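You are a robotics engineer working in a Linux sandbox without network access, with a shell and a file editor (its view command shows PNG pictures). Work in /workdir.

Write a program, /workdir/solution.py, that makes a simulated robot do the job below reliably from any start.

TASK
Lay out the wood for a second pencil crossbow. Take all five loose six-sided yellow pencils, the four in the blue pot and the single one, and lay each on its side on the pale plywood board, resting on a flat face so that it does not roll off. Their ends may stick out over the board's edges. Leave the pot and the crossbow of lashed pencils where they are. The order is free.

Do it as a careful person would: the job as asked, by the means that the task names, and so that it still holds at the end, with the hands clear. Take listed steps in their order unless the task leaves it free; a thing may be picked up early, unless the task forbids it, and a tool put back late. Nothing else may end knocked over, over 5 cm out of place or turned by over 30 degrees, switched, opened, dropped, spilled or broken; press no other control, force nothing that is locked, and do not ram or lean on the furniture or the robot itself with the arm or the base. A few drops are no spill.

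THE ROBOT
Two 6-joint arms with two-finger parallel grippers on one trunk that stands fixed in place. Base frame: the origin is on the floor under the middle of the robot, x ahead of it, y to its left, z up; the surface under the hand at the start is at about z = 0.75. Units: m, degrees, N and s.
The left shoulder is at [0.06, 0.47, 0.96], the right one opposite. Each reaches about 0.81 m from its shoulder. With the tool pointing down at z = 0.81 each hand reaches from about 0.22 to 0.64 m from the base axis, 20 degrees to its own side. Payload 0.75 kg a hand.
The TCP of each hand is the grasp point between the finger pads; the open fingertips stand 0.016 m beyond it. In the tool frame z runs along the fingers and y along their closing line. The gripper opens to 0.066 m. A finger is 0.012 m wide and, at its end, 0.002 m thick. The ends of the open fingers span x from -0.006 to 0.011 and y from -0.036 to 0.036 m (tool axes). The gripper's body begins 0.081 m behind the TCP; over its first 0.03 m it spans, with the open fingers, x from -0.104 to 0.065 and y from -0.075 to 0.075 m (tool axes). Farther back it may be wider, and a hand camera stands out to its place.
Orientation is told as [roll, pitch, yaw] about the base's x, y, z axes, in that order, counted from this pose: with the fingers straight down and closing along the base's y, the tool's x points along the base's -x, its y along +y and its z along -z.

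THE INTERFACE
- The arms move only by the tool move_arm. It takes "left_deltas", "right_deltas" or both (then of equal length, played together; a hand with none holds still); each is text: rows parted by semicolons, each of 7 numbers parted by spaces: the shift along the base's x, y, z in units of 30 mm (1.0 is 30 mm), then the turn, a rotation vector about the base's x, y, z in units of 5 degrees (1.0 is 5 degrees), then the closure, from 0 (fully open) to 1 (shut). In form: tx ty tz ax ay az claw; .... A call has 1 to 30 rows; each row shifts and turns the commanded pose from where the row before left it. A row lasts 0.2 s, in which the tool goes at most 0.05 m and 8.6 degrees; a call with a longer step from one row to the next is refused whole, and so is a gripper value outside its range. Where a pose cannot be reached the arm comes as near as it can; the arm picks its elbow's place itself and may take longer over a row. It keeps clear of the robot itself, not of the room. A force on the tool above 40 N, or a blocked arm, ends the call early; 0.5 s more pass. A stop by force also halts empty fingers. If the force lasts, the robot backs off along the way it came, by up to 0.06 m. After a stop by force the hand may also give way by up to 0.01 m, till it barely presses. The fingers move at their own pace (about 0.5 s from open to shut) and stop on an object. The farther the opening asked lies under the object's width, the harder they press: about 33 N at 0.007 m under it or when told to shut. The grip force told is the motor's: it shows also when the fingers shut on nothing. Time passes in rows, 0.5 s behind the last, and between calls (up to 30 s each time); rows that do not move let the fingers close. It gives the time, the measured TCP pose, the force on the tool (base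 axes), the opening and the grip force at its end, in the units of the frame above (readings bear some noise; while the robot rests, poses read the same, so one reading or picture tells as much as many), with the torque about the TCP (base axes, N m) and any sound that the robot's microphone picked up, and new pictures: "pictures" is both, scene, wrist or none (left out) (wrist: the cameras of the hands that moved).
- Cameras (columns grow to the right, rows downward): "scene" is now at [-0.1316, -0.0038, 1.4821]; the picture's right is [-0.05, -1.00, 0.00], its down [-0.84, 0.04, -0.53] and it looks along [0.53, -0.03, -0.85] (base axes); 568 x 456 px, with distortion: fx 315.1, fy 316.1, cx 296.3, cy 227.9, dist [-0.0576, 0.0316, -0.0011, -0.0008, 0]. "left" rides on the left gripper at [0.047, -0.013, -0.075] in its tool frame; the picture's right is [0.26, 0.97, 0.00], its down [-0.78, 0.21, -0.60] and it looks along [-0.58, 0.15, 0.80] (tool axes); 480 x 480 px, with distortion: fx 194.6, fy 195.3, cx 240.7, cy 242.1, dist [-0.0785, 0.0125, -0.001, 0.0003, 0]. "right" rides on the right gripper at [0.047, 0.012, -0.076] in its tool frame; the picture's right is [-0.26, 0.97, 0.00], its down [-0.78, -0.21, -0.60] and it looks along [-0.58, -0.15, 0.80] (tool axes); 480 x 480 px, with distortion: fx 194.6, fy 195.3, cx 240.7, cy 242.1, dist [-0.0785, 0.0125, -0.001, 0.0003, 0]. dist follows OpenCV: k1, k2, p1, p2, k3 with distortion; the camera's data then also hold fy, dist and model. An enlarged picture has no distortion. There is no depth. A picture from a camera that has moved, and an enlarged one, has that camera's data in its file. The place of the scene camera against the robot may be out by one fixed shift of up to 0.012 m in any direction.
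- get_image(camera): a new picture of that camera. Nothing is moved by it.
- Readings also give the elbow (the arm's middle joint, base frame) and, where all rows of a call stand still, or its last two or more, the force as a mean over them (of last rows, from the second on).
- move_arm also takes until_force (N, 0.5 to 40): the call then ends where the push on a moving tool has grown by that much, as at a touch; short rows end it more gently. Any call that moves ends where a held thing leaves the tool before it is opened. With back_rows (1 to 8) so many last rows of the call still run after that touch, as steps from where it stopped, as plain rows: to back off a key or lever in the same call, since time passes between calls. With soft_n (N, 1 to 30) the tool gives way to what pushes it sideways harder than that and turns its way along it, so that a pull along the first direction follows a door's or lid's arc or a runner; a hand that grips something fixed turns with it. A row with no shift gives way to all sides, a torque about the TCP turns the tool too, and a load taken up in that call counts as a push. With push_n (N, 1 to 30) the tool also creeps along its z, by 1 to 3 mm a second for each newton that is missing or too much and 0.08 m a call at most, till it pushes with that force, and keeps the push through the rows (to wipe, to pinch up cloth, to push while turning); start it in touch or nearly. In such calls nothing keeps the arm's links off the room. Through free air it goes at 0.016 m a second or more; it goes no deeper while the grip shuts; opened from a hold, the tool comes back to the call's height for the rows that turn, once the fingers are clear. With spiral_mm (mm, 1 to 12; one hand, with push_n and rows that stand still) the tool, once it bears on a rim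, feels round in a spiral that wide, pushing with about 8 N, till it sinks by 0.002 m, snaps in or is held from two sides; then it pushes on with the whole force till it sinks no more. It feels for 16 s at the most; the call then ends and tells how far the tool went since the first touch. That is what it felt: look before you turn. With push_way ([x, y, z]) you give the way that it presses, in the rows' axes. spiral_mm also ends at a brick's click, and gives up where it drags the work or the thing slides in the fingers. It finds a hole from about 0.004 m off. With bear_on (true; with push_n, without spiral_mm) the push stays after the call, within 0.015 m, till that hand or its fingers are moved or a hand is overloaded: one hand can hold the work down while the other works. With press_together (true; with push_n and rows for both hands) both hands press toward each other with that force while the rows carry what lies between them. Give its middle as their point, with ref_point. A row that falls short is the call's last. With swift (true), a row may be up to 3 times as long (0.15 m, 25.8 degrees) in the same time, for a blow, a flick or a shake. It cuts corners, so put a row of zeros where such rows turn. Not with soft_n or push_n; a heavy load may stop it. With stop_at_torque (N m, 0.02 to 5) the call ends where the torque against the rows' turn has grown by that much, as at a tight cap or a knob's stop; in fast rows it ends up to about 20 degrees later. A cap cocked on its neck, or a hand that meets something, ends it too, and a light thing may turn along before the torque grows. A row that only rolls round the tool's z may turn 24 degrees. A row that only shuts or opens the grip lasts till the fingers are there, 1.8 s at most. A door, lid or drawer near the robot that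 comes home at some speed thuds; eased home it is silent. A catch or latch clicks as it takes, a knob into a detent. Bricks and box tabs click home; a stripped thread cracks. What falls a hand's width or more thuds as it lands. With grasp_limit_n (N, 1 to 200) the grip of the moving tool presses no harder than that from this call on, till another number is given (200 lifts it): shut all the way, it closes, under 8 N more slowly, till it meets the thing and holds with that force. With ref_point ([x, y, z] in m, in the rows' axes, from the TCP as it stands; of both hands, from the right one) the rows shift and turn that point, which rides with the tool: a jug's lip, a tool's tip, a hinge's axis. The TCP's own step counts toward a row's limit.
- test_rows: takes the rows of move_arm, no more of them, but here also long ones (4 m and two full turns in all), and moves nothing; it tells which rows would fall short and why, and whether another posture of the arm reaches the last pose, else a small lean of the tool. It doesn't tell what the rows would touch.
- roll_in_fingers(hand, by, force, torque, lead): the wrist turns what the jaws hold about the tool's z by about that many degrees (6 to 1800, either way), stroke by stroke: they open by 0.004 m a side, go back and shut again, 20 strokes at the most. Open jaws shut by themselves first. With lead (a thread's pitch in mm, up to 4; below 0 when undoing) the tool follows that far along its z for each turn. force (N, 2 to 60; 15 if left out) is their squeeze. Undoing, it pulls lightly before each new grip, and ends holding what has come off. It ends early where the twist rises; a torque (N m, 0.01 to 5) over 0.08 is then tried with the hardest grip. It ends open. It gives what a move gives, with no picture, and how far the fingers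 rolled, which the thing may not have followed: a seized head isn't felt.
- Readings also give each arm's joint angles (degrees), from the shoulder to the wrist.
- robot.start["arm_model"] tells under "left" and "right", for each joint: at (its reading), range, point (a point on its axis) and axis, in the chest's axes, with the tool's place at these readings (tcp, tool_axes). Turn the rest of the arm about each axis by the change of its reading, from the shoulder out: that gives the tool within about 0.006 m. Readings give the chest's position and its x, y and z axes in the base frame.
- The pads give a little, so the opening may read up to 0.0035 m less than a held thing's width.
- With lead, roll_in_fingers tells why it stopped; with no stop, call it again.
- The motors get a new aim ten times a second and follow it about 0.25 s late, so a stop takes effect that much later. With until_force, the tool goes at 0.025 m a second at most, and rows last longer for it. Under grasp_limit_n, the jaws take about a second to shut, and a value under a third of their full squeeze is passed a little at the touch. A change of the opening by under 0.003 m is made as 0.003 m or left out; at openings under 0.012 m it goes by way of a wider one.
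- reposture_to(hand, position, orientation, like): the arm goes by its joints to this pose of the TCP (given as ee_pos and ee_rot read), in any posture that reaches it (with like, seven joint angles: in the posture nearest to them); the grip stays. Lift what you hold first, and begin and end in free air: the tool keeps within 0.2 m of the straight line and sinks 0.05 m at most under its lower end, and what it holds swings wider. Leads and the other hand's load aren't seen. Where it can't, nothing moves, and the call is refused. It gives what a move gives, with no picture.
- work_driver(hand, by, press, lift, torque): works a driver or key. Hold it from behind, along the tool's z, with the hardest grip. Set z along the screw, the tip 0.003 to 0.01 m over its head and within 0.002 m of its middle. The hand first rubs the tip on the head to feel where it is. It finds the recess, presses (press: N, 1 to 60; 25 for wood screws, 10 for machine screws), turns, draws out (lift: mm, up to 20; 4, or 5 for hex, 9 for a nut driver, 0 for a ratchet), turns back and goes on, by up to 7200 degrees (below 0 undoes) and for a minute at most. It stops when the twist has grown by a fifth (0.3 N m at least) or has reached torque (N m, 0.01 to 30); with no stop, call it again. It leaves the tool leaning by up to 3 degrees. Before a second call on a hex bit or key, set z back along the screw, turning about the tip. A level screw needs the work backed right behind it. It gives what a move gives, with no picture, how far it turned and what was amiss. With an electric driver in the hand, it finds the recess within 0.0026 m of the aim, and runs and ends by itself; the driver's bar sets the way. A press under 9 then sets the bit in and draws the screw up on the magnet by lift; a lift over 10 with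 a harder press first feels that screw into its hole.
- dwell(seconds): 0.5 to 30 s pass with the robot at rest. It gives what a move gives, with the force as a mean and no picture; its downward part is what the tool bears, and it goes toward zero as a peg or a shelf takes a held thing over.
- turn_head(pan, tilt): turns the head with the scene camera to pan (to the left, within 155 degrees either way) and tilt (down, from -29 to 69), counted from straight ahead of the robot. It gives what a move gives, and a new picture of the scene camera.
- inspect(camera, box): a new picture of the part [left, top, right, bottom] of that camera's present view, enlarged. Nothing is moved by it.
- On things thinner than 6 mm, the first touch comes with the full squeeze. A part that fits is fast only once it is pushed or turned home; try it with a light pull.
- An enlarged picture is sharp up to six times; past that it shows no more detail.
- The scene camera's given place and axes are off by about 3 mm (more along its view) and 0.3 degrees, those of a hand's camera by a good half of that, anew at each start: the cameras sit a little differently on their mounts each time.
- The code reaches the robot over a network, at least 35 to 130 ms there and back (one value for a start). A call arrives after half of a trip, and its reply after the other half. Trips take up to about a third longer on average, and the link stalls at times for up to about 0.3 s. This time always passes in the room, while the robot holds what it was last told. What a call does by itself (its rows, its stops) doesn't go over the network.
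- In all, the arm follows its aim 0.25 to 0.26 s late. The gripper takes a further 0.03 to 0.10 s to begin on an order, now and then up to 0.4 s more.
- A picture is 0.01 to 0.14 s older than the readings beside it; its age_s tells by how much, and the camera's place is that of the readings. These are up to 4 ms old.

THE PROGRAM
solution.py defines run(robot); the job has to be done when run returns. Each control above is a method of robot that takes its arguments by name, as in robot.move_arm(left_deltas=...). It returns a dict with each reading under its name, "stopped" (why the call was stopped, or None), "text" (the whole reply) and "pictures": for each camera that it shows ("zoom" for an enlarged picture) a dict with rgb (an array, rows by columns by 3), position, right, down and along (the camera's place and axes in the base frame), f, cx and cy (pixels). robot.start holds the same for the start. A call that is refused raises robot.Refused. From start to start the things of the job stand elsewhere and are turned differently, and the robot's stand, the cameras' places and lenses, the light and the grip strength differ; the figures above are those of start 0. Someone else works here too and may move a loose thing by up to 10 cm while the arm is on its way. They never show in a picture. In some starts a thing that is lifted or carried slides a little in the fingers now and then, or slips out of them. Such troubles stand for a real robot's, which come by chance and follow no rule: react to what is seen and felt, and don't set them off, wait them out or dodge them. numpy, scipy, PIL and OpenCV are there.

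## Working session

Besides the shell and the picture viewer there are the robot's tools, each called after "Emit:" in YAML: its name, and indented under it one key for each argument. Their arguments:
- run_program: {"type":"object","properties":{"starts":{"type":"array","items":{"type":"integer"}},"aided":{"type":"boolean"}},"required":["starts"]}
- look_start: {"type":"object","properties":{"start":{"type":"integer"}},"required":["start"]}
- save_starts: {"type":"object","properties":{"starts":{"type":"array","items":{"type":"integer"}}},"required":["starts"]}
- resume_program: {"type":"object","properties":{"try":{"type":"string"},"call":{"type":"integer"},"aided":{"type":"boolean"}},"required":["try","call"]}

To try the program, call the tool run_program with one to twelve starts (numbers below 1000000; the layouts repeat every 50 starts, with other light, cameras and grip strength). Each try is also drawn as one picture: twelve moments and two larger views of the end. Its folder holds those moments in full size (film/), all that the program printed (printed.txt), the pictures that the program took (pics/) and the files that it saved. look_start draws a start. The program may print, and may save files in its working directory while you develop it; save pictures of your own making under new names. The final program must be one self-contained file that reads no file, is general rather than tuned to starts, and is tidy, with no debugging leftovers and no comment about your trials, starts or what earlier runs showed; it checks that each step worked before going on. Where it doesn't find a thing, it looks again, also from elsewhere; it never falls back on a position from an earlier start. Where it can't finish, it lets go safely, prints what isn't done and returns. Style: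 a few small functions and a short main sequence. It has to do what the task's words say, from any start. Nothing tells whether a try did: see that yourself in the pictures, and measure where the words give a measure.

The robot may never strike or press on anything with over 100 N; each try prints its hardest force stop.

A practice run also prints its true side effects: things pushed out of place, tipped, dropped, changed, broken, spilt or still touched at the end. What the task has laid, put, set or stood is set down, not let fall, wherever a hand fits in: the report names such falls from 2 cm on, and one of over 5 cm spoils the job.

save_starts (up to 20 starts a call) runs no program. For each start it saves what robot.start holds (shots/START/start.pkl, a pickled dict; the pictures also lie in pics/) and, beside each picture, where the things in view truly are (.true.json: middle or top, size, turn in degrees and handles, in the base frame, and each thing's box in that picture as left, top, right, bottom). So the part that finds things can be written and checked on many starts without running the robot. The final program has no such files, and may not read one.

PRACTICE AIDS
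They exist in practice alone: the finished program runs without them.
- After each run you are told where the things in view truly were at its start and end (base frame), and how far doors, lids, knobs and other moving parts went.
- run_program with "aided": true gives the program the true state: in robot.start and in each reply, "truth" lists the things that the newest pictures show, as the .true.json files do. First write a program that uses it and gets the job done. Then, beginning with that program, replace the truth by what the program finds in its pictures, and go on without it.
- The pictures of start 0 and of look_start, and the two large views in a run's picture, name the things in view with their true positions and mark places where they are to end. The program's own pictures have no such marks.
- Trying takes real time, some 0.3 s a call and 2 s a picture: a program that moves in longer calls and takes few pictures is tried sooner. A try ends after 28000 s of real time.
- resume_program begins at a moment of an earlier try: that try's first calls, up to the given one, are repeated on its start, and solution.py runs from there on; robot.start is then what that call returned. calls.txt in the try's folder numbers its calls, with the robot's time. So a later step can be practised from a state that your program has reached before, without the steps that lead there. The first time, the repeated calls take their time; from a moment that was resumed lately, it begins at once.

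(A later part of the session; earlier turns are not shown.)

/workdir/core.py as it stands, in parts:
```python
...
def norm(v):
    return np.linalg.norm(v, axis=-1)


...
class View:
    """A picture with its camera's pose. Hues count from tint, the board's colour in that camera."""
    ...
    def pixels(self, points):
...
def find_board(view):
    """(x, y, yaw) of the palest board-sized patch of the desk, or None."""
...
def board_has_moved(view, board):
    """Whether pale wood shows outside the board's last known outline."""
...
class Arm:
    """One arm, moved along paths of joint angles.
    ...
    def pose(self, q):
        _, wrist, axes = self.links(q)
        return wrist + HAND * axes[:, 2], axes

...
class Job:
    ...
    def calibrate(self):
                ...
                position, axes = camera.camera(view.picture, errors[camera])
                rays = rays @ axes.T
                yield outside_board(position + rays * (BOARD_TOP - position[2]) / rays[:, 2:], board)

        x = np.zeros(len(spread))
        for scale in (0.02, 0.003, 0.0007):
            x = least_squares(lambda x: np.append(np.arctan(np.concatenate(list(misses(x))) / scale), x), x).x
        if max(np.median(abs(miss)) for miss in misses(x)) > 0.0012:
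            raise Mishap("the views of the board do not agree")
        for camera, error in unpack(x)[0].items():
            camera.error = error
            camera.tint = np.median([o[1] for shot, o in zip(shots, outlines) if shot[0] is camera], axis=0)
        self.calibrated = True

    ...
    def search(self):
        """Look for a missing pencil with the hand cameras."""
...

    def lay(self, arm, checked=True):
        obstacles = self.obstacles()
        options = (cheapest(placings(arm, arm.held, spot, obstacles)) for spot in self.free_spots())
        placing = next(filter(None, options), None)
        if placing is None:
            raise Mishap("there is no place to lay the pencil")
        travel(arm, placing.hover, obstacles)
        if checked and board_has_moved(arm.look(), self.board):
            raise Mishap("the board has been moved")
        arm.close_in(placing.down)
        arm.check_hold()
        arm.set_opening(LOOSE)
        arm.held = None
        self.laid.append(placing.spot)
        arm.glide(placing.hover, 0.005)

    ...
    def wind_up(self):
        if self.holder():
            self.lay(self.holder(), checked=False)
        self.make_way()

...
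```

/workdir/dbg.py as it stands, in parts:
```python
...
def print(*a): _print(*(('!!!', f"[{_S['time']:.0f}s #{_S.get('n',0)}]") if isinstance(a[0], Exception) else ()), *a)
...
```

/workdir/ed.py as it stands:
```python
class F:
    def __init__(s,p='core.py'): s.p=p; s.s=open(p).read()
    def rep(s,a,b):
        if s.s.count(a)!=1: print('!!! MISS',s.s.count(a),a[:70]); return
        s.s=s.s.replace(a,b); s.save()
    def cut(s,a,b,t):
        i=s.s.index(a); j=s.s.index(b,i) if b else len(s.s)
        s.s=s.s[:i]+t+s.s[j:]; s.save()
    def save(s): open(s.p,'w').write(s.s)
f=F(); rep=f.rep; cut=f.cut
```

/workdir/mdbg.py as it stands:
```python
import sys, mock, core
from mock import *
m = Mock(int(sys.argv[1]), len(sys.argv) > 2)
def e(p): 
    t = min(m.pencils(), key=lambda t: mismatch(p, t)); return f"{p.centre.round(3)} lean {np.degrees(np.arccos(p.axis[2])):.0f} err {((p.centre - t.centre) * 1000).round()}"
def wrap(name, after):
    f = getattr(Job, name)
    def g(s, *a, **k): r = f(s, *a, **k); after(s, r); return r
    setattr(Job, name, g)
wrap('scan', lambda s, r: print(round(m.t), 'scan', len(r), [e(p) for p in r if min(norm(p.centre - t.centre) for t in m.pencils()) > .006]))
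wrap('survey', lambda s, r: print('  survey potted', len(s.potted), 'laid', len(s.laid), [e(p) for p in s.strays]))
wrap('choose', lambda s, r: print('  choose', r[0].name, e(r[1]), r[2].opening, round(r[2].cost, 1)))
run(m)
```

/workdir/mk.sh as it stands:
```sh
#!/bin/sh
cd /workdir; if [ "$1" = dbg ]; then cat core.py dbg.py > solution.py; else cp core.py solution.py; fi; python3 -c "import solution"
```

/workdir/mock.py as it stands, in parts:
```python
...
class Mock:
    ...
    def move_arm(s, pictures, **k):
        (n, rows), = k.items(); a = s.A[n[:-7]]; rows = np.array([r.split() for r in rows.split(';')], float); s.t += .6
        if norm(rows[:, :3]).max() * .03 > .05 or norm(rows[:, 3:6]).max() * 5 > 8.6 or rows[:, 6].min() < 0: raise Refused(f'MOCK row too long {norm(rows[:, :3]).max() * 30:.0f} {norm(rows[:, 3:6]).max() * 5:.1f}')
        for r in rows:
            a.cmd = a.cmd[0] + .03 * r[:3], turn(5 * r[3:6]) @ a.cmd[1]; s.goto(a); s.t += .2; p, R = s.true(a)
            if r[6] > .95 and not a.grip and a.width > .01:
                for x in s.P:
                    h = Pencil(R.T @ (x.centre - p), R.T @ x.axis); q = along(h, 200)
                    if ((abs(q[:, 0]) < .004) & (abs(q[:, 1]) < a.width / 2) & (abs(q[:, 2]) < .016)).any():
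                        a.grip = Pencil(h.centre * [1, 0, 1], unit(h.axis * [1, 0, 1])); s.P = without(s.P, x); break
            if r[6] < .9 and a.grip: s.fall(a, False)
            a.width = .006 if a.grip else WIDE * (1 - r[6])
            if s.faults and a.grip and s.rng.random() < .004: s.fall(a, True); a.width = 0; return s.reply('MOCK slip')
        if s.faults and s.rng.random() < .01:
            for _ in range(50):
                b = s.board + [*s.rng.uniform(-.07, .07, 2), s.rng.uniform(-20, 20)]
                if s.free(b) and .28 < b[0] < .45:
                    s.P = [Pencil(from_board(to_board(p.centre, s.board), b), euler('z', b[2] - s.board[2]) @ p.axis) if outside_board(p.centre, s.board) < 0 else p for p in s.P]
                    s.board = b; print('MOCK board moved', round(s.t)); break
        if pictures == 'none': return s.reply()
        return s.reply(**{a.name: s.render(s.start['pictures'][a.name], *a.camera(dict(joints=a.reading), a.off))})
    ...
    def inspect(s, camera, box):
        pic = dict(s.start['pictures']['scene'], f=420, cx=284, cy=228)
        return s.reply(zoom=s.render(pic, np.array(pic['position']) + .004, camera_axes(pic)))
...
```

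```bash
cd /workdir && timeout 570 python3 mock.py 0 36 f > /tmp/mf.txt; wc -l /tmp/mf.txt; sed -e 's/the \(right\|left\) arm stopped: MOCK slip/slip/g; s/MOCK board moved/bm/g; s/the views of the board do not agree/calib/g; s/the board has been moved/seen/g; s/ pot .* sim/ sim/' /tmp/mf.txt | cut -c1-260
```

```text
36 /tmp/mf.txt
0 on=5 sim 578 cpu 16 worst 0.0033 right@394 | bm 242 | seen | slip | bm 538
1 on=5 sim 901 cpu 31 worst -0.005 right@848 | bm 132 | calib | bm 247 | calib | bm 543 | seen | slip | slip | bm 883
2 on=5 sim 699 cpu 21 worst -0.0039 right@642 | bm 209 | seen | slip | slip
3 on=5 sim 1043 cpu 35 worst 0.0004 right@372 | slip | slip | slip | bm 545 | bm 550 | seen | bm 576 | slip
4 on=5 sim 911 cpu 32 worst -0.0005 right@605 | bm 210 | seen | slip | slip | bm 429 | slip | slip
5 on=1 sim 1080 cpu 34 worst 0.0024 right@469 | bm 23 | bm 221 | slip | bm 266 | slip | bm 504 | seen | slip | bm 610 | seen | MOCK relay | slip | bm 868 | slip | seen | seen | seen | seen | MOCK relay | Not done: 1 of the five pencils have been laid on the bo
6 on=5 sim 729 cpu 22 worst 0.0022 right@673 | bm 92 | calib | bm 481 | seen | bm 623 | slip
7 on=5 sim 901 cpu 32 worst -0.0306 right@11 | bm 45 | calib | the pencil is not in front of the fingers | the pencil is not in front of the fingers | seen | slip | bm 805 | seen
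8 on=5 sim 585 cpu 19 worst 0.0012 right@544 | slip
9 on=5 sim 722 cpu 21 worst 0.0033 right@440 | bm 123 | calib | bm 476 | seen | slip
10 on=5 sim 511 cpu 14 worst 0.0034 right@432 | bm 390 | bm 419 | seen
11 on=5 sim 556 cpu 16 worst 0.0019 right@428 | slip
12 on=5 sim 705 cpu 19 worst 0.0033 right@584 | bm 220 | seen | slip | bm 299 | seen | slip
13 on=5 sim 1245 cpu 46 worst 0.0011 left@1113 | bm 118 | calib | slip | bm 364 | seen | bm 444 | slip | bm 538 | seen | bm 655 | slip | bm 751 | the pencil is not in front of the fingers | bm 801 | seen | slip | bm 847 | seen | bm 912
14 on=5 sim 1436 cpu 47 worst 0.0032 right@1181 | bm 174 | slip | slip | slip | bm 773 | the pencil is not in front of the fingers | bm 862 | the pencil is not in front of the fingers | bm 1101 | the pencil is not in front of the fingers | bm 1205 | seen
15 on=5 sim 530 cpu 16 worst 0.0035 right@467 | 
16 on=5 sim 1376 cpu 53 worst 0.0015 right@745 | bm 61 | calib | bm 368 | seen | bm 470 | slip | slip | slip | the pencil is not in front of the fingers | MOCK relay | MOCK relay | bm 1111 | seen | slip | bm 1204 | seen
17 on=5 sim 890 cpu 30 worst 0.0022 right@769 | bm 117 | calib | slip | bm 335 | seen | slip | slip | bm 548 | bm 584 | seen | bm 787 | seen
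18 on=5 sim 1719 cpu 70 worst 0.002 right@1084 | bm 337 | bm 341 | slip | slip | slip | bm 915 | the pencil is not in front of the fingers | slip | bm 1026 | the pencil is no longer where it was seen | bm 1120 | seen | slip | MOCK relay | slip | slip | Not don
19 on=5 sim 592 cpu 17 worst 0.0032 right@443 | 
20 on=5 sim 674 cpu 18 worst 0.0032 right@530 | slip | bm 298
21 on=5 sim 591 cpu 17 worst 0.002 right@532 | bm 229 | seen | slip
22 on=5 sim 683 cpu 18 worst 0.0031 right@535 | bm 365
23 on=5 sim 480 cpu 14 worst 0.0033 right@305 | 
24 on=5 sim 591 cpu 16 worst 0.0033 right@359 | bm 450 | seen | bm 564
25 on=5 sim 618 cpu 16 worst 0.0024 right@375 | bm 418 | seen
26 on=5 sim 1277 cpu 47 worst 0.0011 right@323 | bm 128 | calib | bm 276 | seen | slip | MOCK relay | bm 550 | seen | slip | MOCK relay | bm 686 | bm 724 | the pencil is no longer where it was seen | seen | slip | bm 832 | seen | MOCK relay
27 on=5 sim 867 cpu 28 worst -0.0329 right@11 | bm 57 | calib | bm 237 | calib | bm 337 | calib | bm 653
28 on=5 sim 770 cpu 24 worst 0.0017 right@645 | slip | the pencil is not in front of the fingers | slip | slip
29 on=5 sim 731 cpu 21 worst 0.0016 right@663 | bm 280 | slip | slip
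30 on=5 sim 522 cpu 15 worst 0.0031 right@389 | bm 419 | bm 434 | bm 435 | seen
31 on=5 sim 766 cpu 23 worst -0.002 right@425 | bm 262 | slip | bm 419 | slip | the right arm did not arrive | bm 455 | seen
32 on=5 sim 724 cpu 22 worst 0.0031 right@503 | bm 169 | seen | bm 413 | seen | bm 595
33 on=5 sim 571 cpu 18 worst 0.0019 right@482 | bm 283 | seen | slip | slip
34 on=5 sim 870 cpu 28 worst 0.0027 right@436 | slip | slip | the left arm did not arrive | seen | slip | bm 386 | MOCK relay | bm 534 | seen | bm 768
35 on=5 sim 1180 cpu 37 worst 0.0004 left@1060 | bm 279 | seen | slip | slip | bm 662 | the pencil is not in front of the fingers | bm 717 | the pencil is no longer where it was seen | bm 825 | the pencil is no longer where it was seen | bm 979 | the pencil is
```

```bash
cd /workdir && python3 - <<'E'
from ed import *
rep("    def lay(self, arm, checked=True):","    def lay(self, arm):")
rep("        if checked and board_has_moved","        if self.mishaps < 3 and board_has_moved")
rep(", checked=False)",")")
E
./mk.sh dbg; python3 mdbg.py 7 f | cut -c1-200 | head -24
```

```text
MOCK board moved 45
the views of the board do not agree
280 scan 4 []
  survey potted 4 laid 0 ['[0.332 0.296 0.766] lean 90 err [-8. -4. 12.]']
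  choose right [ 0.328 -0.177  0.841] lean 12 err [ 0. -0.  1.] 0.024 2.9
349 scan 3 []
  survey potted 3 laid 1 ['[0.332 0.296 0.766] lean 90 err [-8. -4. 12.]']
382 scan 1 []
  choose left [0.34  0.301 0.754] lean 90 err [0. 1. 0.] 0.024 2.6
440 scan 3 []
  survey potted 3 laid 2 []
  choose right [ 0.348 -0.141  0.841] lean 12 err [1. 0. 1.] 0.024 1.7
506 scan 2 []
  survey potted 2 laid 3 []
  choose right [ 0.293 -0.158  0.841] lean 12 err [0. 0. 1.] 0.024 1.7
572 scan 3 ['[ 0.38  -0.045  0.808] lean 53 err [-11.  -7.  42.]', '[ 0.402 -0.055  0.807] lean 54 err [ 10. -16.  41.]']
  survey potted 3 laid 4 []
  choose right [ 0.402 -0.055  0.807] lean 54 err [ 10. -16.  41.] 0.024 3.6
the pencil is not in front of the fingers
614 scan 3 ['[ 0.38  -0.045  0.808] lean 53 err [-11.  -7.  42.]', '[ 0.402 -0.055  0.807] lean 54 err [ 10. -16.  41.]']
  survey potted 3 laid 4 []
  choose right [ 0.402 -0.055  0.807] lean 54 err [ 10. -16.  41.] 0.024 3.6
the pencil is not in front of the fingers
655 scan 3 ['[ 0.38  -0.045  0.808] lean 53 err [-11.  -7.  42.]', '[ 0.402 -0.055  0.807] lean 54 err [ 10. -16.  41.]']
```

Emit:
run_program:
  starts: [0,1,3,4]
  aided: true

```text
start 0: the program ran to its end; ended at 1014 s after 367 calls; force stops 0; side effects: none; picture: runs/007_start0/film.png
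truly, at the start (base frame, m): yellow pencil middle [0.278, -0.227, 0.84], turned -90.0 degrees; plywood board middle [0.288, -0.028, 0.756], turned 159.0 degrees; yellow pencil middle [0.297, -0.192, 0.84], turned -90.0 degrees; yellow pencil middle [0.261, -0.173, 0.84], turned -90.0 degrees; yellow pencil middle [0.243, -0.208, 0.84], turned -90.0 degrees; yellow pencil middle [0.29, 0.25, 0.754], turned -90.0 degrees; knotted rubber band middle [0.467, -0.355, 0.751]; rubber band middle [0.459, 0.109, 0.751]; knotted rubber band middle [0.474, -0.294, 0.751]; pencil pot middle [0.27, -0.2, 0.8], turned -90.0 degrees; white plastic dart middle [0.563, -0.32, 0.751], turned -90.0 degrees; pen barrel middle [0.599, -0.318, 0.754], turned 93.0 degrees; clothes peg lever middle [0.514, -0.628, 0.759], turned to -0.0 degrees (shut 0.0, open 19.0); clothes peg middle [0.522, -0.625, 0.759], turned -90.0 degrees; clothes peg middle [0.542, -0.63, 0.759], turned -90.0 degrees; clothes peg lever middle [0.551, -0.627, 0.759], turned to -0.0 degrees (shut 0.0, open 19.0)
truly, at the end (base frame, m): yellow pencil middle [0.304, 0.006, 0.765], turned 69.0 degrees; plywood board middle [0.287, -0.029, 0.756], turned 159.0 degrees; yellow pencil middle [0.294, -0.011, 0.765], turned 69.0 degrees; yellow pencil middle [0.282, -0.048, 0.765], turned 69.0 degrees; yellow pencil middle [0.288, -0.033, 0.765], turned -110.0 degrees; yellow pencil middle [0.29, 0.25, 0.754], turned -90.0 degrees; spare plastic dart middle [0.468, 0.333, 0.756], turned -88.0 degrees; knotted rubber band middle [0.467, -0.355, 0.751]; spare plastic dart middle [0.483, 0.333, 0.756], turned -89.0 degrees; red dart tray middle [0.49, 0.33, 0.758], turned -90.0 degrees; spare plastic dart middle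 [0.498, 0.324, 0.756], turned -90.0 degrees; pencil pot middle [0.268, -0.2, 0.8], turned -89.0 degrees; spare plastic dart middle [0.512, 0.331, 0.756], turned -91.0 degrees; knotted rubber band middle [0.474, -0.294, 0.751]; red target paddle middle [0.609, 0.374, 0.807], turned to -0.0 degrees (shut 0.0, open 92.0); clothes peg lever middle [0.514, -0.628, 0.759], turned to -0.0 degrees (shut 0.0, open 19.0)
truly, parts that move: clothes peg lever turns from 0 (shut) to 19 (open) degrees: -0 at the start, -0 to -0 on the way, -0 at the end; clothes peg lever turns from 0 (shut) to 19 (open) degrees: -0 at the start, -0 to -0 on the way, -0 at the end; red target paddle turns from 0 (shut) to 92 (open) degrees: -0 at the start, -0 to -0 on the way, -0 at the end; clothes peg lever turns from 0 (shut) to 19 (open) degrees: -0 at the start, -0 to -0 on the way, -0 at the end; blue target paddle turns from 0 (shut) to 92 (open) degrees: -0 at the start, -0 to -0 on the way, -0 at the end; green target paddle turns from 0 (shut) to 92 (open) degrees: -0 at the start, -0 to -0 on the way, -0 at the end; lamp head turns from -50 (shut) to 25 (open) degrees: 0 at the start, 0 to 0 on the way, 0 at the end
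!!! [198s #61] the pencil is no longer where it was seen
!!! [338s #112] the pencil is no longer where it was seen
!!! [468s #162] the pencil is no longer where it was seen
!!! [592s #209] the pencil is no longer where it was seen
!!! [718s #258] the pencil is no longer where it was seen
!!! [775s #279] the pencil is no longer where it was seen
!!! [833s #300] the pencil is no longer where it was seen
!!! [890s #321] the pencil is no longer where it was seen
!!! [948s #342] the pencil is no longer where it was seen
!!! [1006s #363] the pencil is no longer where it was seen
Not done: 4 of the five pencils have been laid on the board.
real 903 sim 1014.0

start 1: the program ran to its end; ended at 582 s after 200 calls; force stops 0; side effects: none; picture: runs/007_start1/film.png
truly, at the start (base frame, m): yellow pencil middle [0.328, -0.227, 0.84], turned -90.0 degrees; plywood board middle [0.342, 0.104, 0.756], turned -72.0 degrees; yellow pencil middle [0.347, -0.192, 0.84], turned -90.0 degrees; yellow pencil middle [0.311, -0.173, 0.84], turned -90.0 degrees; yellow pencil middle [0.293, -0.208, 0.84], turned -90.0 degrees; yellow pencil middle [0.34, 0.25, 0.754], turned -90.0 degrees; pencil pot middle [0.32, -0.2, 0.8], turned -90.0 degrees; rubber band middle [0.509, 0.109, 0.751]; knotted rubber band middle [0.524, -0.294, 0.751]; knotted rubber band middle [0.517, -0.355, 0.751]; spare plastic dart middle [0.518, 0.333, 0.756], turned -88.0 degrees; white plastic dart middle [0.613, -0.32, 0.751], turned -90.0 degrees; spare plastic dart middle [0.533, 0.333, 0.756], turned -89.0 degrees; spare plastic dart middle [0.548, 0.324, 0.756], turned -90.0 degrees; red dart tray middle [0.54, 0.33, 0.758], turned -90.0 degrees; spare plastic dart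 middle [0.562, 0.331, 0.756], turned -91.0 degrees
truly, at the end (base frame, m): yellow pencil middle [0.36, 0.107, 0.766], turned -66.0 degrees; plywood board middle [0.341, 0.104, 0.756], turned -73.0 degrees; yellow pencil middle [0.344, 0.101, 0.765], turned 18.0 degrees; yellow pencil middle [0.303, 0.088, 0.765], turned 17.0 degrees; yellow pencil middle [0.322, 0.096, 0.765], turned 17.0 degrees; yellow pencil middle [0.377, 0.118, 0.766], turned -163.0 degrees; pencil pot middle [0.32, -0.2, 0.8], turned -90.0 degrees; knotted rubber band middle [0.517, -0.355, 0.751]; pencil crossbow middle [0.318, -0.765, 0.76], turned -90.0 degrees; spare plastic dart middle [0.518, 0.333, 0.756], turned -88.0 degrees; spare plastic dart middle [0.533, 0.333, 0.756], turned -89.0 degrees; red dart tray middle [0.54, 0.33, 0.758], turned -90.0 degrees; knotted rubber band middle [0.524, -0.294, 0.751]; spare plastic dart middle [0.548, 0.324, 0.756], turned -90.0 degrees; spare plastic dart middle [0.562, 0.331, 0.756], turned -91.0 degrees; clothes peg lever middle [0.564, -0.628, 0.759], turned to -0.0 degrees (shut 0.0, open 19.0)
truly, parts that move: red target paddle turns from 0 (shut) to 92 (open) degrees: -0 at the start, -0 to -0 on the way, -0 at the end; clothes peg lever turns from 0 (shut) to 19 (open) degrees: -0 at the start, -0 to -0 on the way, -0 at the end; blue target paddle turns from 0 (shut) to 92 (open) degrees: -0 at the start, -0 to -0 on the way, -0 at the end; lamp head turns from -50 (shut) to 25 (open) degrees: 0 at the start, 0 to 0 on the way, 0 at the end
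All five pencils lie on the board.
real 547 sim 582.4

start 3: the program ran to its end; ended at 524 s after 184 calls; force stops 0; side effects: none; picture: runs/007_start3/film.png
truly, at the start (base frame, m): yellow pencil middle [0.278, -0.227, 0.84], turned -90.0 degrees; plywood board middle [0.343, -0.012, 0.756], turned -59.0 degrees; yellow pencil middle [0.297, -0.192, 0.84], turned -90.0 degrees; yellow pencil middle [0.261, -0.173, 0.84], turned -90.0 degrees; yellow pencil middle [0.243, -0.208, 0.84], turned -90.0 degrees; yellow pencil middle [0.29, 0.25, 0.754], turned -90.0 degrees; knotted rubber band middle [0.474, -0.294, 0.751]; knotted rubber band middle [0.467, -0.355, 0.751]; pencil pot middle [0.27, -0.2, 0.8], turned -90.0 degrees; white plastic dart middle [0.563, -0.32, 0.751], turned -90.0 degrees; pen barrel middle [0.599, -0.318, 0.754], turned 93.0 degrees; lamp head middle [0.678, -0.306, 1.219], turned to 0.0 degrees (shut -50.0, open 25.0); rubber band middle [0.459, 0.109, 0.751]; rubber band middle [0.686, -0.172, 0.752]; lamp arm middle [0.828, -0.307, 1.075], turned to 0.0 degrees (shut -25.0, open 35.0); clothes peg lever middle [0.514, -0.628, 0.759], turned to -0.0 degrees (shut 0.0, open 19.0)
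truly, at the end (base frame, m): yellow pencil middle [0.36, -0.003, 0.765], turned 32.0 degrees; plywood board middle [0.344, -0.011, 0.756], turned -58.0 degrees; yellow pencil middle [0.344, -0.013, 0.765], turned 32.0 degrees; yellow pencil middle [0.311, -0.033, 0.765], turned -148.0 degrees; yellow pencil middle [0.324, -0.021, 0.765], turned 32.0 degrees; yellow pencil middle [0.375, 0.008, 0.766], turned -149.0 degrees; knotted rubber band middle [0.467, -0.355, 0.751]; spare plastic dart middle [0.468, 0.333, 0.756], turned -88.0 degrees; spare plastic dart middle [0.483, 0.333, 0.756], turned -89.0 degrees; red dart tray middle [0.49, 0.33, 0.758], turned -90.0 degrees; pencil pot middle [0.271, -0.2, 0.8], turned -89.0 degrees; spare plastic dart middle [0.498, 0.324, 0.756], turned -90.0 degrees; spare plastic dart middle [0.512, 0.331, 0.756], turned -91.0 degrees; knotted rubber band middle [0.474, -0.294, 0.751]; pencil crossbow middle [0.268, -0.765, 0.76], turned -90.0 degrees; clothes peg lever middle [0.514, -0.628, 0.759], turned to -0.0 degrees (shut 0.0, open 19.0)
truly, parts that move: lamp head turns from -50 (shut) to 25 (open) degrees: 0 at the start, 0 to 0 on the way, 0 at the end; lamp arm turns from -25 (shut) to 35 (open) degrees: 0 at the start, 0 to 0 on the way, 0 at the end; clothes peg lever turns from 0 (shut) to 19 (open) degrees: -0 at the start, -0 to -0 on the way, -0 at the end; red target paddle turns from 0 (shut) to 92 (open) degrees: -0 at the start, -0 to -0 on the way, -0 at the end; blue target paddle turns from 0 (shut) to 92 (open) degrees: -0 at the start, -0 to -0 on the way, -0 at the end; clothes peg lever turns from 0 (shut) to 19 (open) degrees: -0 at the start, -0 to -0 on the way, -0 at the end; clothes peg lever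 turns from 0 (shut) to 19 (open) degrees: -0 at the start, -0 to -0 on the way, -0 at the end
All five pencils lie on the board.
real 505 sim 523.6

start 4: the program ran to its end; ended at 1005 s after 347 calls; force stops 0; side effects: none; picture: runs/007_start4/film.png
truly, at the start (base frame, m): yellow pencil middle [0.378, -0.227, 0.84], turned -90.0 degrees; plywood board middle [0.318, 0.128, 0.756], turned 143.0 degrees; yellow pencil middle [0.397, -0.192, 0.84], turned -90.0 degrees; yellow pencil middle [0.361, -0.173, 0.84], turned -90.0 degrees; yellow pencil middle [0.343, -0.208, 0.84], turned -90.0 degrees; yellow pencil middle [0.39, 0.25, 0.754], turned -90.0 degrees; pencil pot middle [0.37, -0.2, 0.8], turned -90.0 degrees; knotted rubber band middle [0.574, -0.294, 0.751]; knotted rubber band middle [0.567, -0.355, 0.751]; rubber band middle [0.559, 0.109, 0.751]; white plastic dart middle [0.663, -0.32, 0.751], turned -90.0 degrees; pen barrel middle [0.699, -0.318, 0.754], turned 93.0 degrees; spare plastic dart middle [0.568, 0.333, 0.756], turned -88.0 degrees; spare plastic dart middle [0.583, 0.333, 0.756], turned -89.0 degrees; red dart tray middle [0.59, 0.33, 0.758], turned -90.0 degrees; spare plastic dart middle [0.598, 0.324, 0.756], turned -90.0 degrees
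truly, at the end (base frame, m): yellow pencil middle [0.318, 0.128, 0.766], turned 42.0 degrees; plywood board middle [0.318, 0.128, 0.756], turned 143.0 degrees; yellow pencil middle [0.335, 0.118, 0.766], turned 43.0 degrees; yellow pencil middle [0.352, 0.106, 0.765], turned -37.0 degrees; yellow pencil middle [0.305, 0.141, 0.766], turned 43.0 degrees; yellow pencil middle [0.289, 0.153, 0.766], turned 143.0 degrees; pencil pot middle [0.37, -0.2, 0.8], turned -90.0 degrees; pencil crossbow middle [0.368, -0.765, 0.76], turned -90.0 degrees; knotted rubber band middle [0.567, -0.355, 0.751]; spare plastic dart middle [0.568, 0.333, 0.756], turned -88.0 degrees; spare plastic dart middle [0.583, 0.333, 0.756], turned -89.0 degrees; red dart tray middle [0.59, 0.33, 0.758], turned -90.0 degrees; knotted rubber band middle [0.574, -0.294, 0.751]; spare plastic dart middle [0.598, 0.324, 0.756], turned -90.0 degrees
truly, parts that move: red target paddle turns from 0 (shut) to 92 (open) degrees: -0 at the start, -0 to -0 on the way, -0 at the end; blue target paddle turns from 0 (shut) to 92 (open) degrees: -0 at the start, -0 to -0 on the way, -0 at the end; lamp head turns from -50 (shut) to 25 (open) degrees: 0 at the start, 0 to 0 on the way, 0 at the end; clothes peg lever turns from 0 (shut) to 19 (open) degrees: -0 at the start, -0 to -0 on the way, -0 at the end
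!!! [207s #71] the board has been moved
!!! [226s #79] the board has been moved
!!! [244s #87] the board has been moved
!!! [339s #124] the board has been moved
!!! [374s #135] the board has been moved
!!! [406s #145] the board has been moved
!!! [519s #182] the board has been moved
!!! [552s #193] the board has been moved
!!! [585s #204] the board has been moved
!!! [688s #239] the board has been moved
!!! [722s #250] the board has been moved
!!! [755s #261] the board has been moved
!!! [857s #297] the board has been moved
!!! [890s #308] the board has been moved
!!! [924s #319] the board has been moved
All five pencils lie on the board.
real 1058 sim 1005.3
```

```bash
cd /workdir && cat > vw.py <<'E'
"""vw.py run n1 n2 ... : pictures (top) and yellow masks (bottom) -> /tmp/a.png"""
import pickle, sys, numpy as np, cv2
from core import *
ims=[]
for a in sys.argv[1:]:
    if not a.isdigit(): V=pickle.load(open(f'runs/{a}/views.pkl','rb')); continue
    v=min(V,key=lambda v:abs(v['n']-int(a))); w=View(v['picture'],v['position'],v['axes'],v['tint']); print(v['n'],v['cam'],v['position'].round(3))
    ims.append(np.vstack([cv2.resize(x,(260,260),interpolation=cv2.INTER_AREA) for x in (v['picture']['rgb'],np.dstack([w.yellow*255,w.yellow*255,w.blue*255]).astype(np.uint8))]))
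cv2.imwrite('/tmp/a.jpg',np.hstack(ims)[...,::-1])
E
python3 - <<'E'
import pickle
for s in (0,1,3,4):
    V=pickle.load(open(f'/workdir/runs/007_start{s}/views.pkl','rb'))
    if s==0: print([(v['n'],v['cam'][0]) for v in V[:24]])
    print([(t['centre'][2],t['foot_top_z'],t['yaw']) for t in [v for v in V if v['cam']=='scene'][-1]['truth']['yellow pencil']])
E
python3 vw.py 007_start0 56 59 61 007_start4 71
```

```text
[(7, 's'), (10, 'l'), (13, 'l'), (16, 'l'), (19, 'l'), (22, 'l'), (29, 'r'), (32, 'r'), (34, 'r'), (37, 'r'), (40, 'r'), (44, 's'), (45, 's'), (47, 'r'), (50, 'r'), (52, 'r'), (56, 'l'), (58, 'l'), (61, 'l'), (66, 's'), (68, 'r'), (71, 'r'), (73, 'r'), (76, 'r')]
[(0.765, [0.76, 0.77], 69.0), (0.765, [0.76, 0.77], 69.0), (0.765, [0.76, 0.77], 69.0), (0.765, [0.76, 0.77], -110.0), (0.754, [0.75, 0.757], -90.0)]
[(0.766, [0.762, 0.769], -66.0), (0.765, [0.76, 0.77], 18.0), (0.765, [0.76, 0.77], 17.0), (0.765, [0.76, 0.77], 17.0), (0.766, [0.762, 0.769], -163.0)]
[(0.765, [0.76, 0.77], 32.0), (0.765, [0.76, 0.77], 32.0), (0.765, [0.76, 0.77], -148.0), (0.765, [0.76, 0.77], 32.0), (0.766, [0.762, 0.769], -149.0)]
[(0.766, [0.762, 0.769], 42.0), (0.766, [0.762, 0.769], 43.0), (0.765, [0.76, 0.77], -37.0), (0.766, [0.762, 0.769], 43.0), (0.766, [0.762, 0.769], 143.0)]
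56 left [0.36  0.383 0.983]
58 left [0.313 0.219 1.028]
61 left [0.208 0.341 1.005]
71 left [0.308 0.196 0.905]
```

View /tmp/a.jpg

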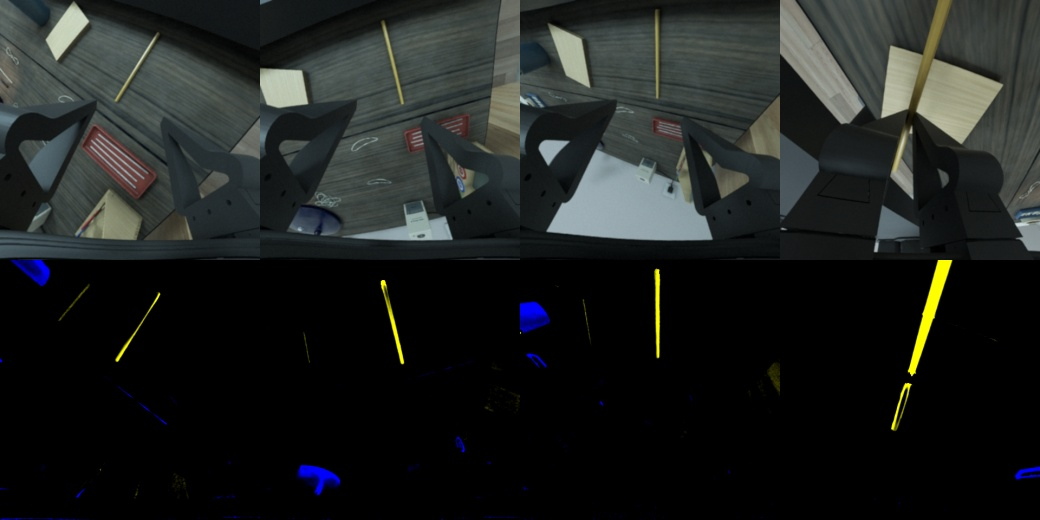

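```bash
cd /workdir && for s in 0 1 3 4; do echo "== $s"; grep survey runs/007_start$s/log.txt | tail -1 | sed 's/.*board err/board err/'; grep -c lean runs/007_start$s/log.txt; grep 'settle\|choose' runs/007_start$s/log.txt | sed -E 's/ row .*//; s/ +/ /g' | cut -c1-150; done
```

```text
== 0
board err [-1.3 -0.6] 0.4 pot err [-0.8 -2.7] potted 0 strays [array([0.286, 0.246, 0.766])] laid [(2.0, 39.0, 0), (0.0, 19.0, 0), (5.0, -4.0, 0), (8.0, -19.0, 0)]
20
[228s #73] choose right [ 0.276 -0.226 0.84 ] q [ 8. 19. 135. 74. 79. 26.] held [-45.6 0. 37. ] [ 0.87 0. -0.5 ] cost 2.87
[247s #79] settle off [ 1.2 -0.1 0.2] F [3.5, -1.4, 5.4] w 0.0243 q [ 8. 19. 135. 74. 79. 26.]
[272s #90] settle off [ 1.9 -1.8 -1.4] F [-1.0, -1.9, 5.1] w 0.0061 q [ 46. 54. 63. 34. 71. -130.]
[369s #124] choose right [ 0.294 -0.193 0.84 ] q [ 16. 25. 125. 79. 80. 44.] held [-51.1 0. 23.7] [ 0.97 0. -0.26] cost 1.95
[382s #131] settle off [-0.1 -2.5 -0.7] F [4.0, -0.9, 3.4] w 0.0237 q [ 16. 25. 125. 79. 80. 44.]
[403s #140] settle off [-0.4 -0.9 0.5] F [1.7, 2.3, 5.0] w 0.0061 q [ 52. 50. 67. 15. 69. -114.]
[499s #174] choose right [ 0.24 -0.208 0.84 ] q [ 18. 18. 136. 71. 79. 13.] held [-51.1 0. 23.7] [ 0.97 0. -0.26] cost 1.87
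[512s #180] settle off [-0.1 -0.6 -0.2] F [3.3, -0.3, 5.4] w 0.024 q [ 18. 18. 136. 71. 79. 13.]
[531s #187] settle off [ 2. -0.4 0.2] F [1.7, -0.1, 4.6] w 0.0064 q [ 51. 47. 73. 16. 66. -116.]
[623s #221] choose right [ 0.253 -0.176 0.84 ] q [ 27. 15. 129. 72. 68. 39.] held [-51.1 0. 23.7] [ 0.97 0. -0.26] cost 1.78
[634s #226] settle off [ 0.5 -0.1 -0. ] F [0.5, -0.5, 5.0] w 0.0243 q [ 27. 15. 129. 72. 68. 39.]
[654s #236] settle off [1.7 1.2 1.1] F [3.5, 0.8, 4.9] w 0.0064 q [ 50. 43. 81. 16. 62. -117.]
== 1
board err [-5.1 -0.6] 0.2 pot err [-3.2 -1.6] potted 0 strays [] laid [(-4.0, 39.0, 0), (-40.0, 19.0, 1), (3.0, 2.0, 0), (2.0, -20.0, 0), (3.0, -40.0, 0)]
15
[189s #59] choose left [0.338 0.25 0.754] q [ 38. 25. 119. 0. 36. 38.] held [ 2. 0. 11.3] [1. 0. 0.] cost 2.03
[202s #65] settle off [ 0.5 -0.1 1. ] F [4.4, -1.5, 10.6] w 0.0239 q [ 38. 25. 119. 0. 36. 38.]
[214s #72] settle off [0.8 0.1 0.2] F [0.4, -0.9, 5.7] w 0.0063 q [ 49. 39. 88. -0. 54. -24.]
[254s #86] choose right [ 0.324 -0.226 0.84 ] q [ 7. 19. 135. 85. 73. 30.] held [-45.6 -0. 37. ] [ 0.87 0. -0.5 ] cost 2.52
[270s #91] settle off [ 1.2 -0.2 -0.8] F [3.2, -0.9, 4.5] w 0.0245 q [ 7. 19. 135. 85. 73. 30.]
[293s #101] settle off [ 0.7 -0.1 -0.1] F [-12.7, -16.8, 6.1] w 0.0059 q [ 51. 55. 61. 33. 51. -74.]
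[335s #115] choose right [ 0.343 -0.192 0.84 ] q [ 14. 31. 114. 75. 82. 49.] held [-51.1 -0. 23.7] [ 0.97 0. -0.26] cost 2.2
[353s #121] settle off [ 0.5 -0.1 -0.9] F [4.2, -1.1, 4.2] w 0.0241 q [ 14. 31. 114. 75. 82. 49.]
[371s #128] settle off [ 0.8 -0.4 -1. ] F [-10.4, -17.7, 5.1] w 0.0061 q [ 59. 51. 66. 7. 46. -54.]
[413s #142] choose right [ 0.29 -0.208 0.84 ] q [ 14. 21. 130. 73. 79. 16.] held [-51.1 -0. 23.7] [ 0.97 0. -0.26] cost 1.93
[430s #147] settle off [ 1. 0.3 -0.2] F [4.5, -1.5, 6.2] w 0.0236 q [ 14. 21. 130. 73. 79. 16.]
[449s #154] settle off [ 0.1 -0.7 0. ] F [-8.4, -15.2, 5.9] w 0.0065 q [ 58. 52. 62. 14. 56. -56.]
[492s #168] choose right [ 0.307 -0.174 0.84 ] q [ 24. 24. 113. 64. 76. 47.] held [-51.1 -0. 23.7] [ 0.97 0. -0.26] cost 1.78
[509s #173] settle off [0.3 0.5 0.4] F [3.8, -1.0, 4.6] w 0.0245 q [ 24. 24. 113. 64. 76. 47.]
[528s #183] settle off [-0.2 -2. -0.7] F [-7.7, -11.3, 5.4] w 0.0065 q [ 59. 49. 68. 14. 53. -55.]
== 3
board err [0.6 1.4] 0.0 pot err [ 3.2 -0.4] potted 0 strays [] laid [(0.0, 37.0, 0), (1.0, 18.0, 0), (2.0, -0.0, 0), (-1.0, -22.0, 0), (1.0, -39.0, 0)]
15
[197s #60] choose left [0.289 0.251 0.754] q [ 47. 18. 132. -0. 29. 48.] held [-28. -0. 11.3] [-1. 0. 0.] cost 2.64
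[208s #65] settle off [ 0.5 -0.8 1.3] F [2.3, -3.0, 11.9] w 0.0237 q [ 47. 18. 132. -0. 29. 48.]
[222s #72] settle off [-0.3 -0.8 0.1] F [2.3, -3.6, 5.1] w 0.0063 q [55. 48. 69. -0. 63. -3.]
[260s #85] choose right [ 0.281 -0.226 0.84 ] q [ 8. 21. 133. 73. 80. 27.] held [-45.6 0. 37. ] [ 0.87 0. -0.5 ] cost 2.27
[271s #89] settle off [ 0.6 -0.7 -0.5] F [4.8, -1.0, 5.6] w 0.0244 q [ 8. 21. 133. 73. 80. 27.]
[290s #96] settle off [ 0.1 -0.9 0.6] F [-8.3, -7.6, 7.2] w 0.0063 q [ 41. 47. 77. 37. 57. -101.]
[327s #109] choose right [ 0.3 -0.191 0.84 ] q [ 16. 26. 124. 79. 80. 44.] held [-51.1 -0. 23.7] [ 0.97 0. -0.26] cost 1.71
[337s #113] settle off [ 0.9 0.2 -0.6] F [5.3, -0.3, 5.7] w 0.0235 q [ 16. 26. 124. 79. 80. 44.]
[354s #120] settle off [-0.2 -0.7 0.1] F [0.4, -0.1, 6.2] w 0.0063 q [ 47. 44. 79. 18. 54. -85.]
[391s #133] choose right [ 0.259 -0.178 0.838] q [ 30. 23. 113. 55. 80. 53.] held [-51.1 0. 23.7] [ 0.97 0. -0.26] cost 4.35
[399s #137] settle off [ 1.2 -0.1 0.7] F [3.5, -0.9, 5.8] w 0.0237 q [ 30. 23. 113. 55. 80. 53.]
[416s #144] settle off [-0.2 0.5 1.4] F [2.8, 2.8, 5.6] w 0.0059 q [ 48. 41. 85. 19. 52. -86.]
[452s #157] choose right [ 0.291 -0.201 0.83 ] q [ 68. 14. 120. -50. 63. 126.] held [55.1 -0. 23.7] [-0.97 0. -0.26] cost 1.52
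[466s #163] settle off [-0.3 -0.2 0.4] F [-0.4, 2.9, 6.3] w 0.0239 q [ 68. 14. 120. -50. 63. 126.]
[480s #169] settle off [0.6 0. 0.7] F [3.2, 3.8, 5.9] w 0.0063 q [48. 38. 91. 19. 49. 94.]
== 4
board err [ 1.5 -2. ] 0.7 pot err [ 4.4 -1.7] potted 0 strays [] laid [(39.0, -4.0, 90), (18.0, -3.0, 90), (-0.0, -1.0, 91), (-20.0, -4.0, 91), (-40.0, -3.0, 90)]
15
[184s #59] choose left [0.394 0.248 0.754] q [ 34. 30. 108. -0. 42. 34.] held [ 2. 0. 11.3] [-1. 0. 0.] cost 2.0
[199s #67] settle off [-1.2 0.5 2.1] F [-0.8, 1.8, 11.1] w 0.0241 q [ 34. 30. 108. -0. 42. 34.]
[267s #99] settle off [-0.4 -0.3 0.1] F [1.0, -3.4, 4.6] w 0.0063 q [ 55. 27. 110. -0. 43. -71.]
[298s #111] choose right [ 0.345 -0.211 0.84 ] q [ 13. 22. 145. 114. 77. -0.] held [-51.1 -0. 23.7] [ 0.97 0. -0.26] cost 2.45
[318s #118] settle off [ 0.3 -0.4 -0.9] F [-6.0, -2.7, 6.5] w 0.0245 q [ 13. 22. 145. 114. 77. -0.]
[444s #157] settle off [1. 1.6 2. ] F [-3.7, -7.5, 3.8] w 0.006 q [71. 53. 60. -6. 52. 20.]
[483s #171] choose right [ 0.38 -0.229 0.84 ] q [ 5. 26. 120. 79. 77. 38.] held [-45.6 -0. 37. ] [ 0.87 0. -0.5 ] cost 2.38
[500s #176] settle off [ 1.1 -1.2 -0.1] F [1.8, -1.8, 4.1] w 0.0238 q [ 5. 26. 120. 79. 77. 38.]
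[621s #216] settle off [-0.7 -0.9 -1. ] F [-5.9, -14.4, 6.0] w 0.006 q [ 71. 45. 81. -20. 26. 33.]
[658s #229] choose right [ 0.398 -0.194 0.84 ] q [ 12. 29. 114. 84. 72. 53.] held [-51.1 -0. 23.7] [ 0.97 0. -0.26] cost 1.75
[672s #234] settle off [-1.1 -0.3 -0.6] F [-10.0, -5.1, 5.1] w 0.024 q [ 12. 29. 114. 84. 72. 53.]
[791s #273] settle off [ 0.6 -0.5 0.1] F [-6.0, -12.4, 4.5] w 0.006 q [67. 51. 65. -5. 49. 16.]
[827s #286] choose right [ 0.362 -0.176 0.84 ] q [ 20. 23. 115. 72. 67. 47.] held [-51.1 -0. 23.7] [ 0.97 0. -0.26] cost 1.7
[842s #292] settle off [-0.4 -0.6 -1.1] F [-1.0, -1.4, 4.0] w 0.0243 q [ 20. 23. 115. 72. 67. 47.]
[959s #331] settle off [0.2 0.4 1.5] F [-5.1, -9.3, 3.9] w 0.0061 q [65. 50. 66. -4. 49. 13.]
```

```bash
cd /workdir && cat > an15.py <<'E'
import pickle, sys, numpy as np, cv2
from core import *
ims=[]
for a in sys.argv[1:]:
    V=pickle.load(open(f'runs/{a}/views.pkl','rb'))
    v=[v for v in V if v['cam']=='scene'][-1]; w=View(v['picture'],v['position'],v['axes'],v['tint'])
    b=find_board(w); u,vv=map(int,w.pixels(np.array([b[0],b[1],.762]))); R=60;K=2.2
    def crop(a): return cv2.resize(a[vv-R:vv+R,u-R:u+R],None,fx=K,fy=K,interpolation=cv2.INTER_CUBIC)
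    ims.append(np.vstack([crop(v['picture']['rgb']),crop(np.dstack([w.yellow*255]*3).astype(np.uint8))]))
cv2.imwrite('/tmp/a.jpg',np.hstack(ims)[...,::-1])
E
python3 an15.py 007_start0 007_start1 007_start3 007_start4
```

```text
(no output)
```

View /tmp/a.jpg

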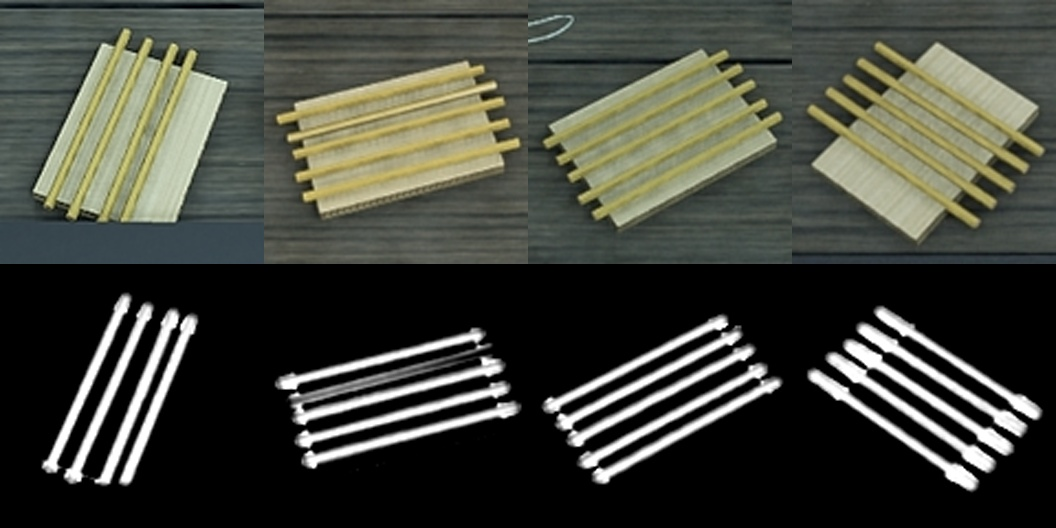

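```bash
cd /workdir
cat > an16.py <<'E'
import pickle, sys, re, numpy as np
from core import *
class R: start=pickle.load(open('shots/0/start.pkl','rb'))
A={n:Arm(R,n) for n in('left','right')}
for a in sys.argv[1:]:
    V=pickle.load(open(f'runs/{a}/views.pkl','rb')); T=[v for v in V if v['cam']=='scene'][-1]['truth']['yellow pencil']
    for l in open(f'runs/{a}/log.txt'):
        if 'choose' in l:
            arm=A[l.split('choose ')[1].split()[0]]; h=[np.array(x.split(),float) for x in re.findall(r'\[([^\]]*)\]',l.split('held')[1])]
            g=arm.pose(np.array(re.search(r' q \[([^\]]*)\]',l)[1].split(),float))[1][:,1]
        m=re.search(r'settle.* w (0.00\d*) q \[(.*)\]',l)
        if m:
            p,ax=arm.pose(np.array(m[2].split(),float)); c=p+ax@h[0]/1000; d=ax@h[1]; t=min(T,key=lambda t:norm(c-t['centre']))
            print(a,'grip dir',round(np.degrees(np.arctan2(g[1],g[0]))%180),'w',m[1],'roll',round(np.degrees(np.arcsin(ax[2,1]))),'rel yaw',round((t['yaw']-np.degrees(np.arctan2(d[1],d[0])))%180),t['foot_top_z'])
E
python3 an16.py 007_start0 007_start1 007_start3 007_start4
cat > solution.py <<'E'
import numpy as np, cv2
def run(robot):
    p=robot.get_image(camera="scene")["pictures"]["scene"]
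    R=np.column_stack([p["right"],p["down"],p["along"]]); x=(np.array([.368,.112,.765])-p["position"])@R
    u,v=int(p["cx"]+p["f"]*x[0]/x[2]),int(p["cy"]+p["f"]*x[1]/x[2])
    r=robot.inspect(camera="scene",box=[u-47,v-38,u+47,v+38]); cv2.imwrite("z.jpg",r["pictures"]["zoom"]["rgb"][...,::-1])
    print([t for t in r["truth"] if "pencil" in t["name"]])
E
grep -n inspect runs/007_start1/calls.txt
```

```text
007_start0 grip dir 18 w 0.0061 roll -10 rel yaw 89 [0.76, 0.77]
007_start0 grip dir 17 w 0.0061 roll 1 rel yaw 89 [0.76, 0.77]
007_start0 grip dir 34 w 0.0064 roll 0 rel yaw 90 [0.76, 0.77]
007_start0 grip dir 28 w 0.0064 roll 0 rel yaw 90 [0.76, 0.77]
007_start1 grip dir 90 w 0.0063 roll 0 rel yaw 90 [0.762, 0.769]
007_start1 grip dir 3 w 0.0059 roll 0 rel yaw 7 [0.762, 0.769]
007_start1 grip dir 18 w 0.0061 roll -10 rel yaw 90 [0.76, 0.77]
007_start1 grip dir 28 w 0.0065 roll 0 rel yaw 90 [0.76, 0.77]
007_start1 grip dir 32 w 0.0065 roll 0 rel yaw 91 [0.76, 0.77]
007_start3 grip dir 91 w 0.0063 roll 0 rel yaw 89 [0.762, 0.769]
007_start3 grip dir 19 w 0.0063 roll 1 rel yaw 91 [0.76, 0.77]
007_start3 grip dir 17 w 0.0063 roll 0 rel yaw 90 [0.76, 0.77]
007_start3 grip dir 44 w 0.0059 roll 1 rel yaw 89 [0.76, 0.77]
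007_start3 grip dir 62 w 0.0063 roll -1 rel yaw 90 [0.76, 0.77]
007_start4 grip dir 90 w 0.0063 roll 0 rel yaw 89 [0.762, 0.769]
007_start4 grip dir 168 w 0.006 roll 0 rel yaw 169 [0.762, 0.769]
007_start4 grip dir 6 w 0.006 roll 0 rel yaw 168 [0.762, 0.769]
007_start4 grip dir 1 w 0.006 roll 0 rel yaw 169 [0.762, 0.769]
007_start4 grip dir 17 w 0.0061 roll 0 rel yaw 89 [0.76, 0.77]
8:8 19.0 s inspect
42:42 140.3 s inspect
43:43 141.2 s inspect
78:78 227.9 s inspect
107:107 308.8 s inspect
134:134 386.3 s inspect
160:160 465.5 s inspect
189:189 544.0 s inspect
```

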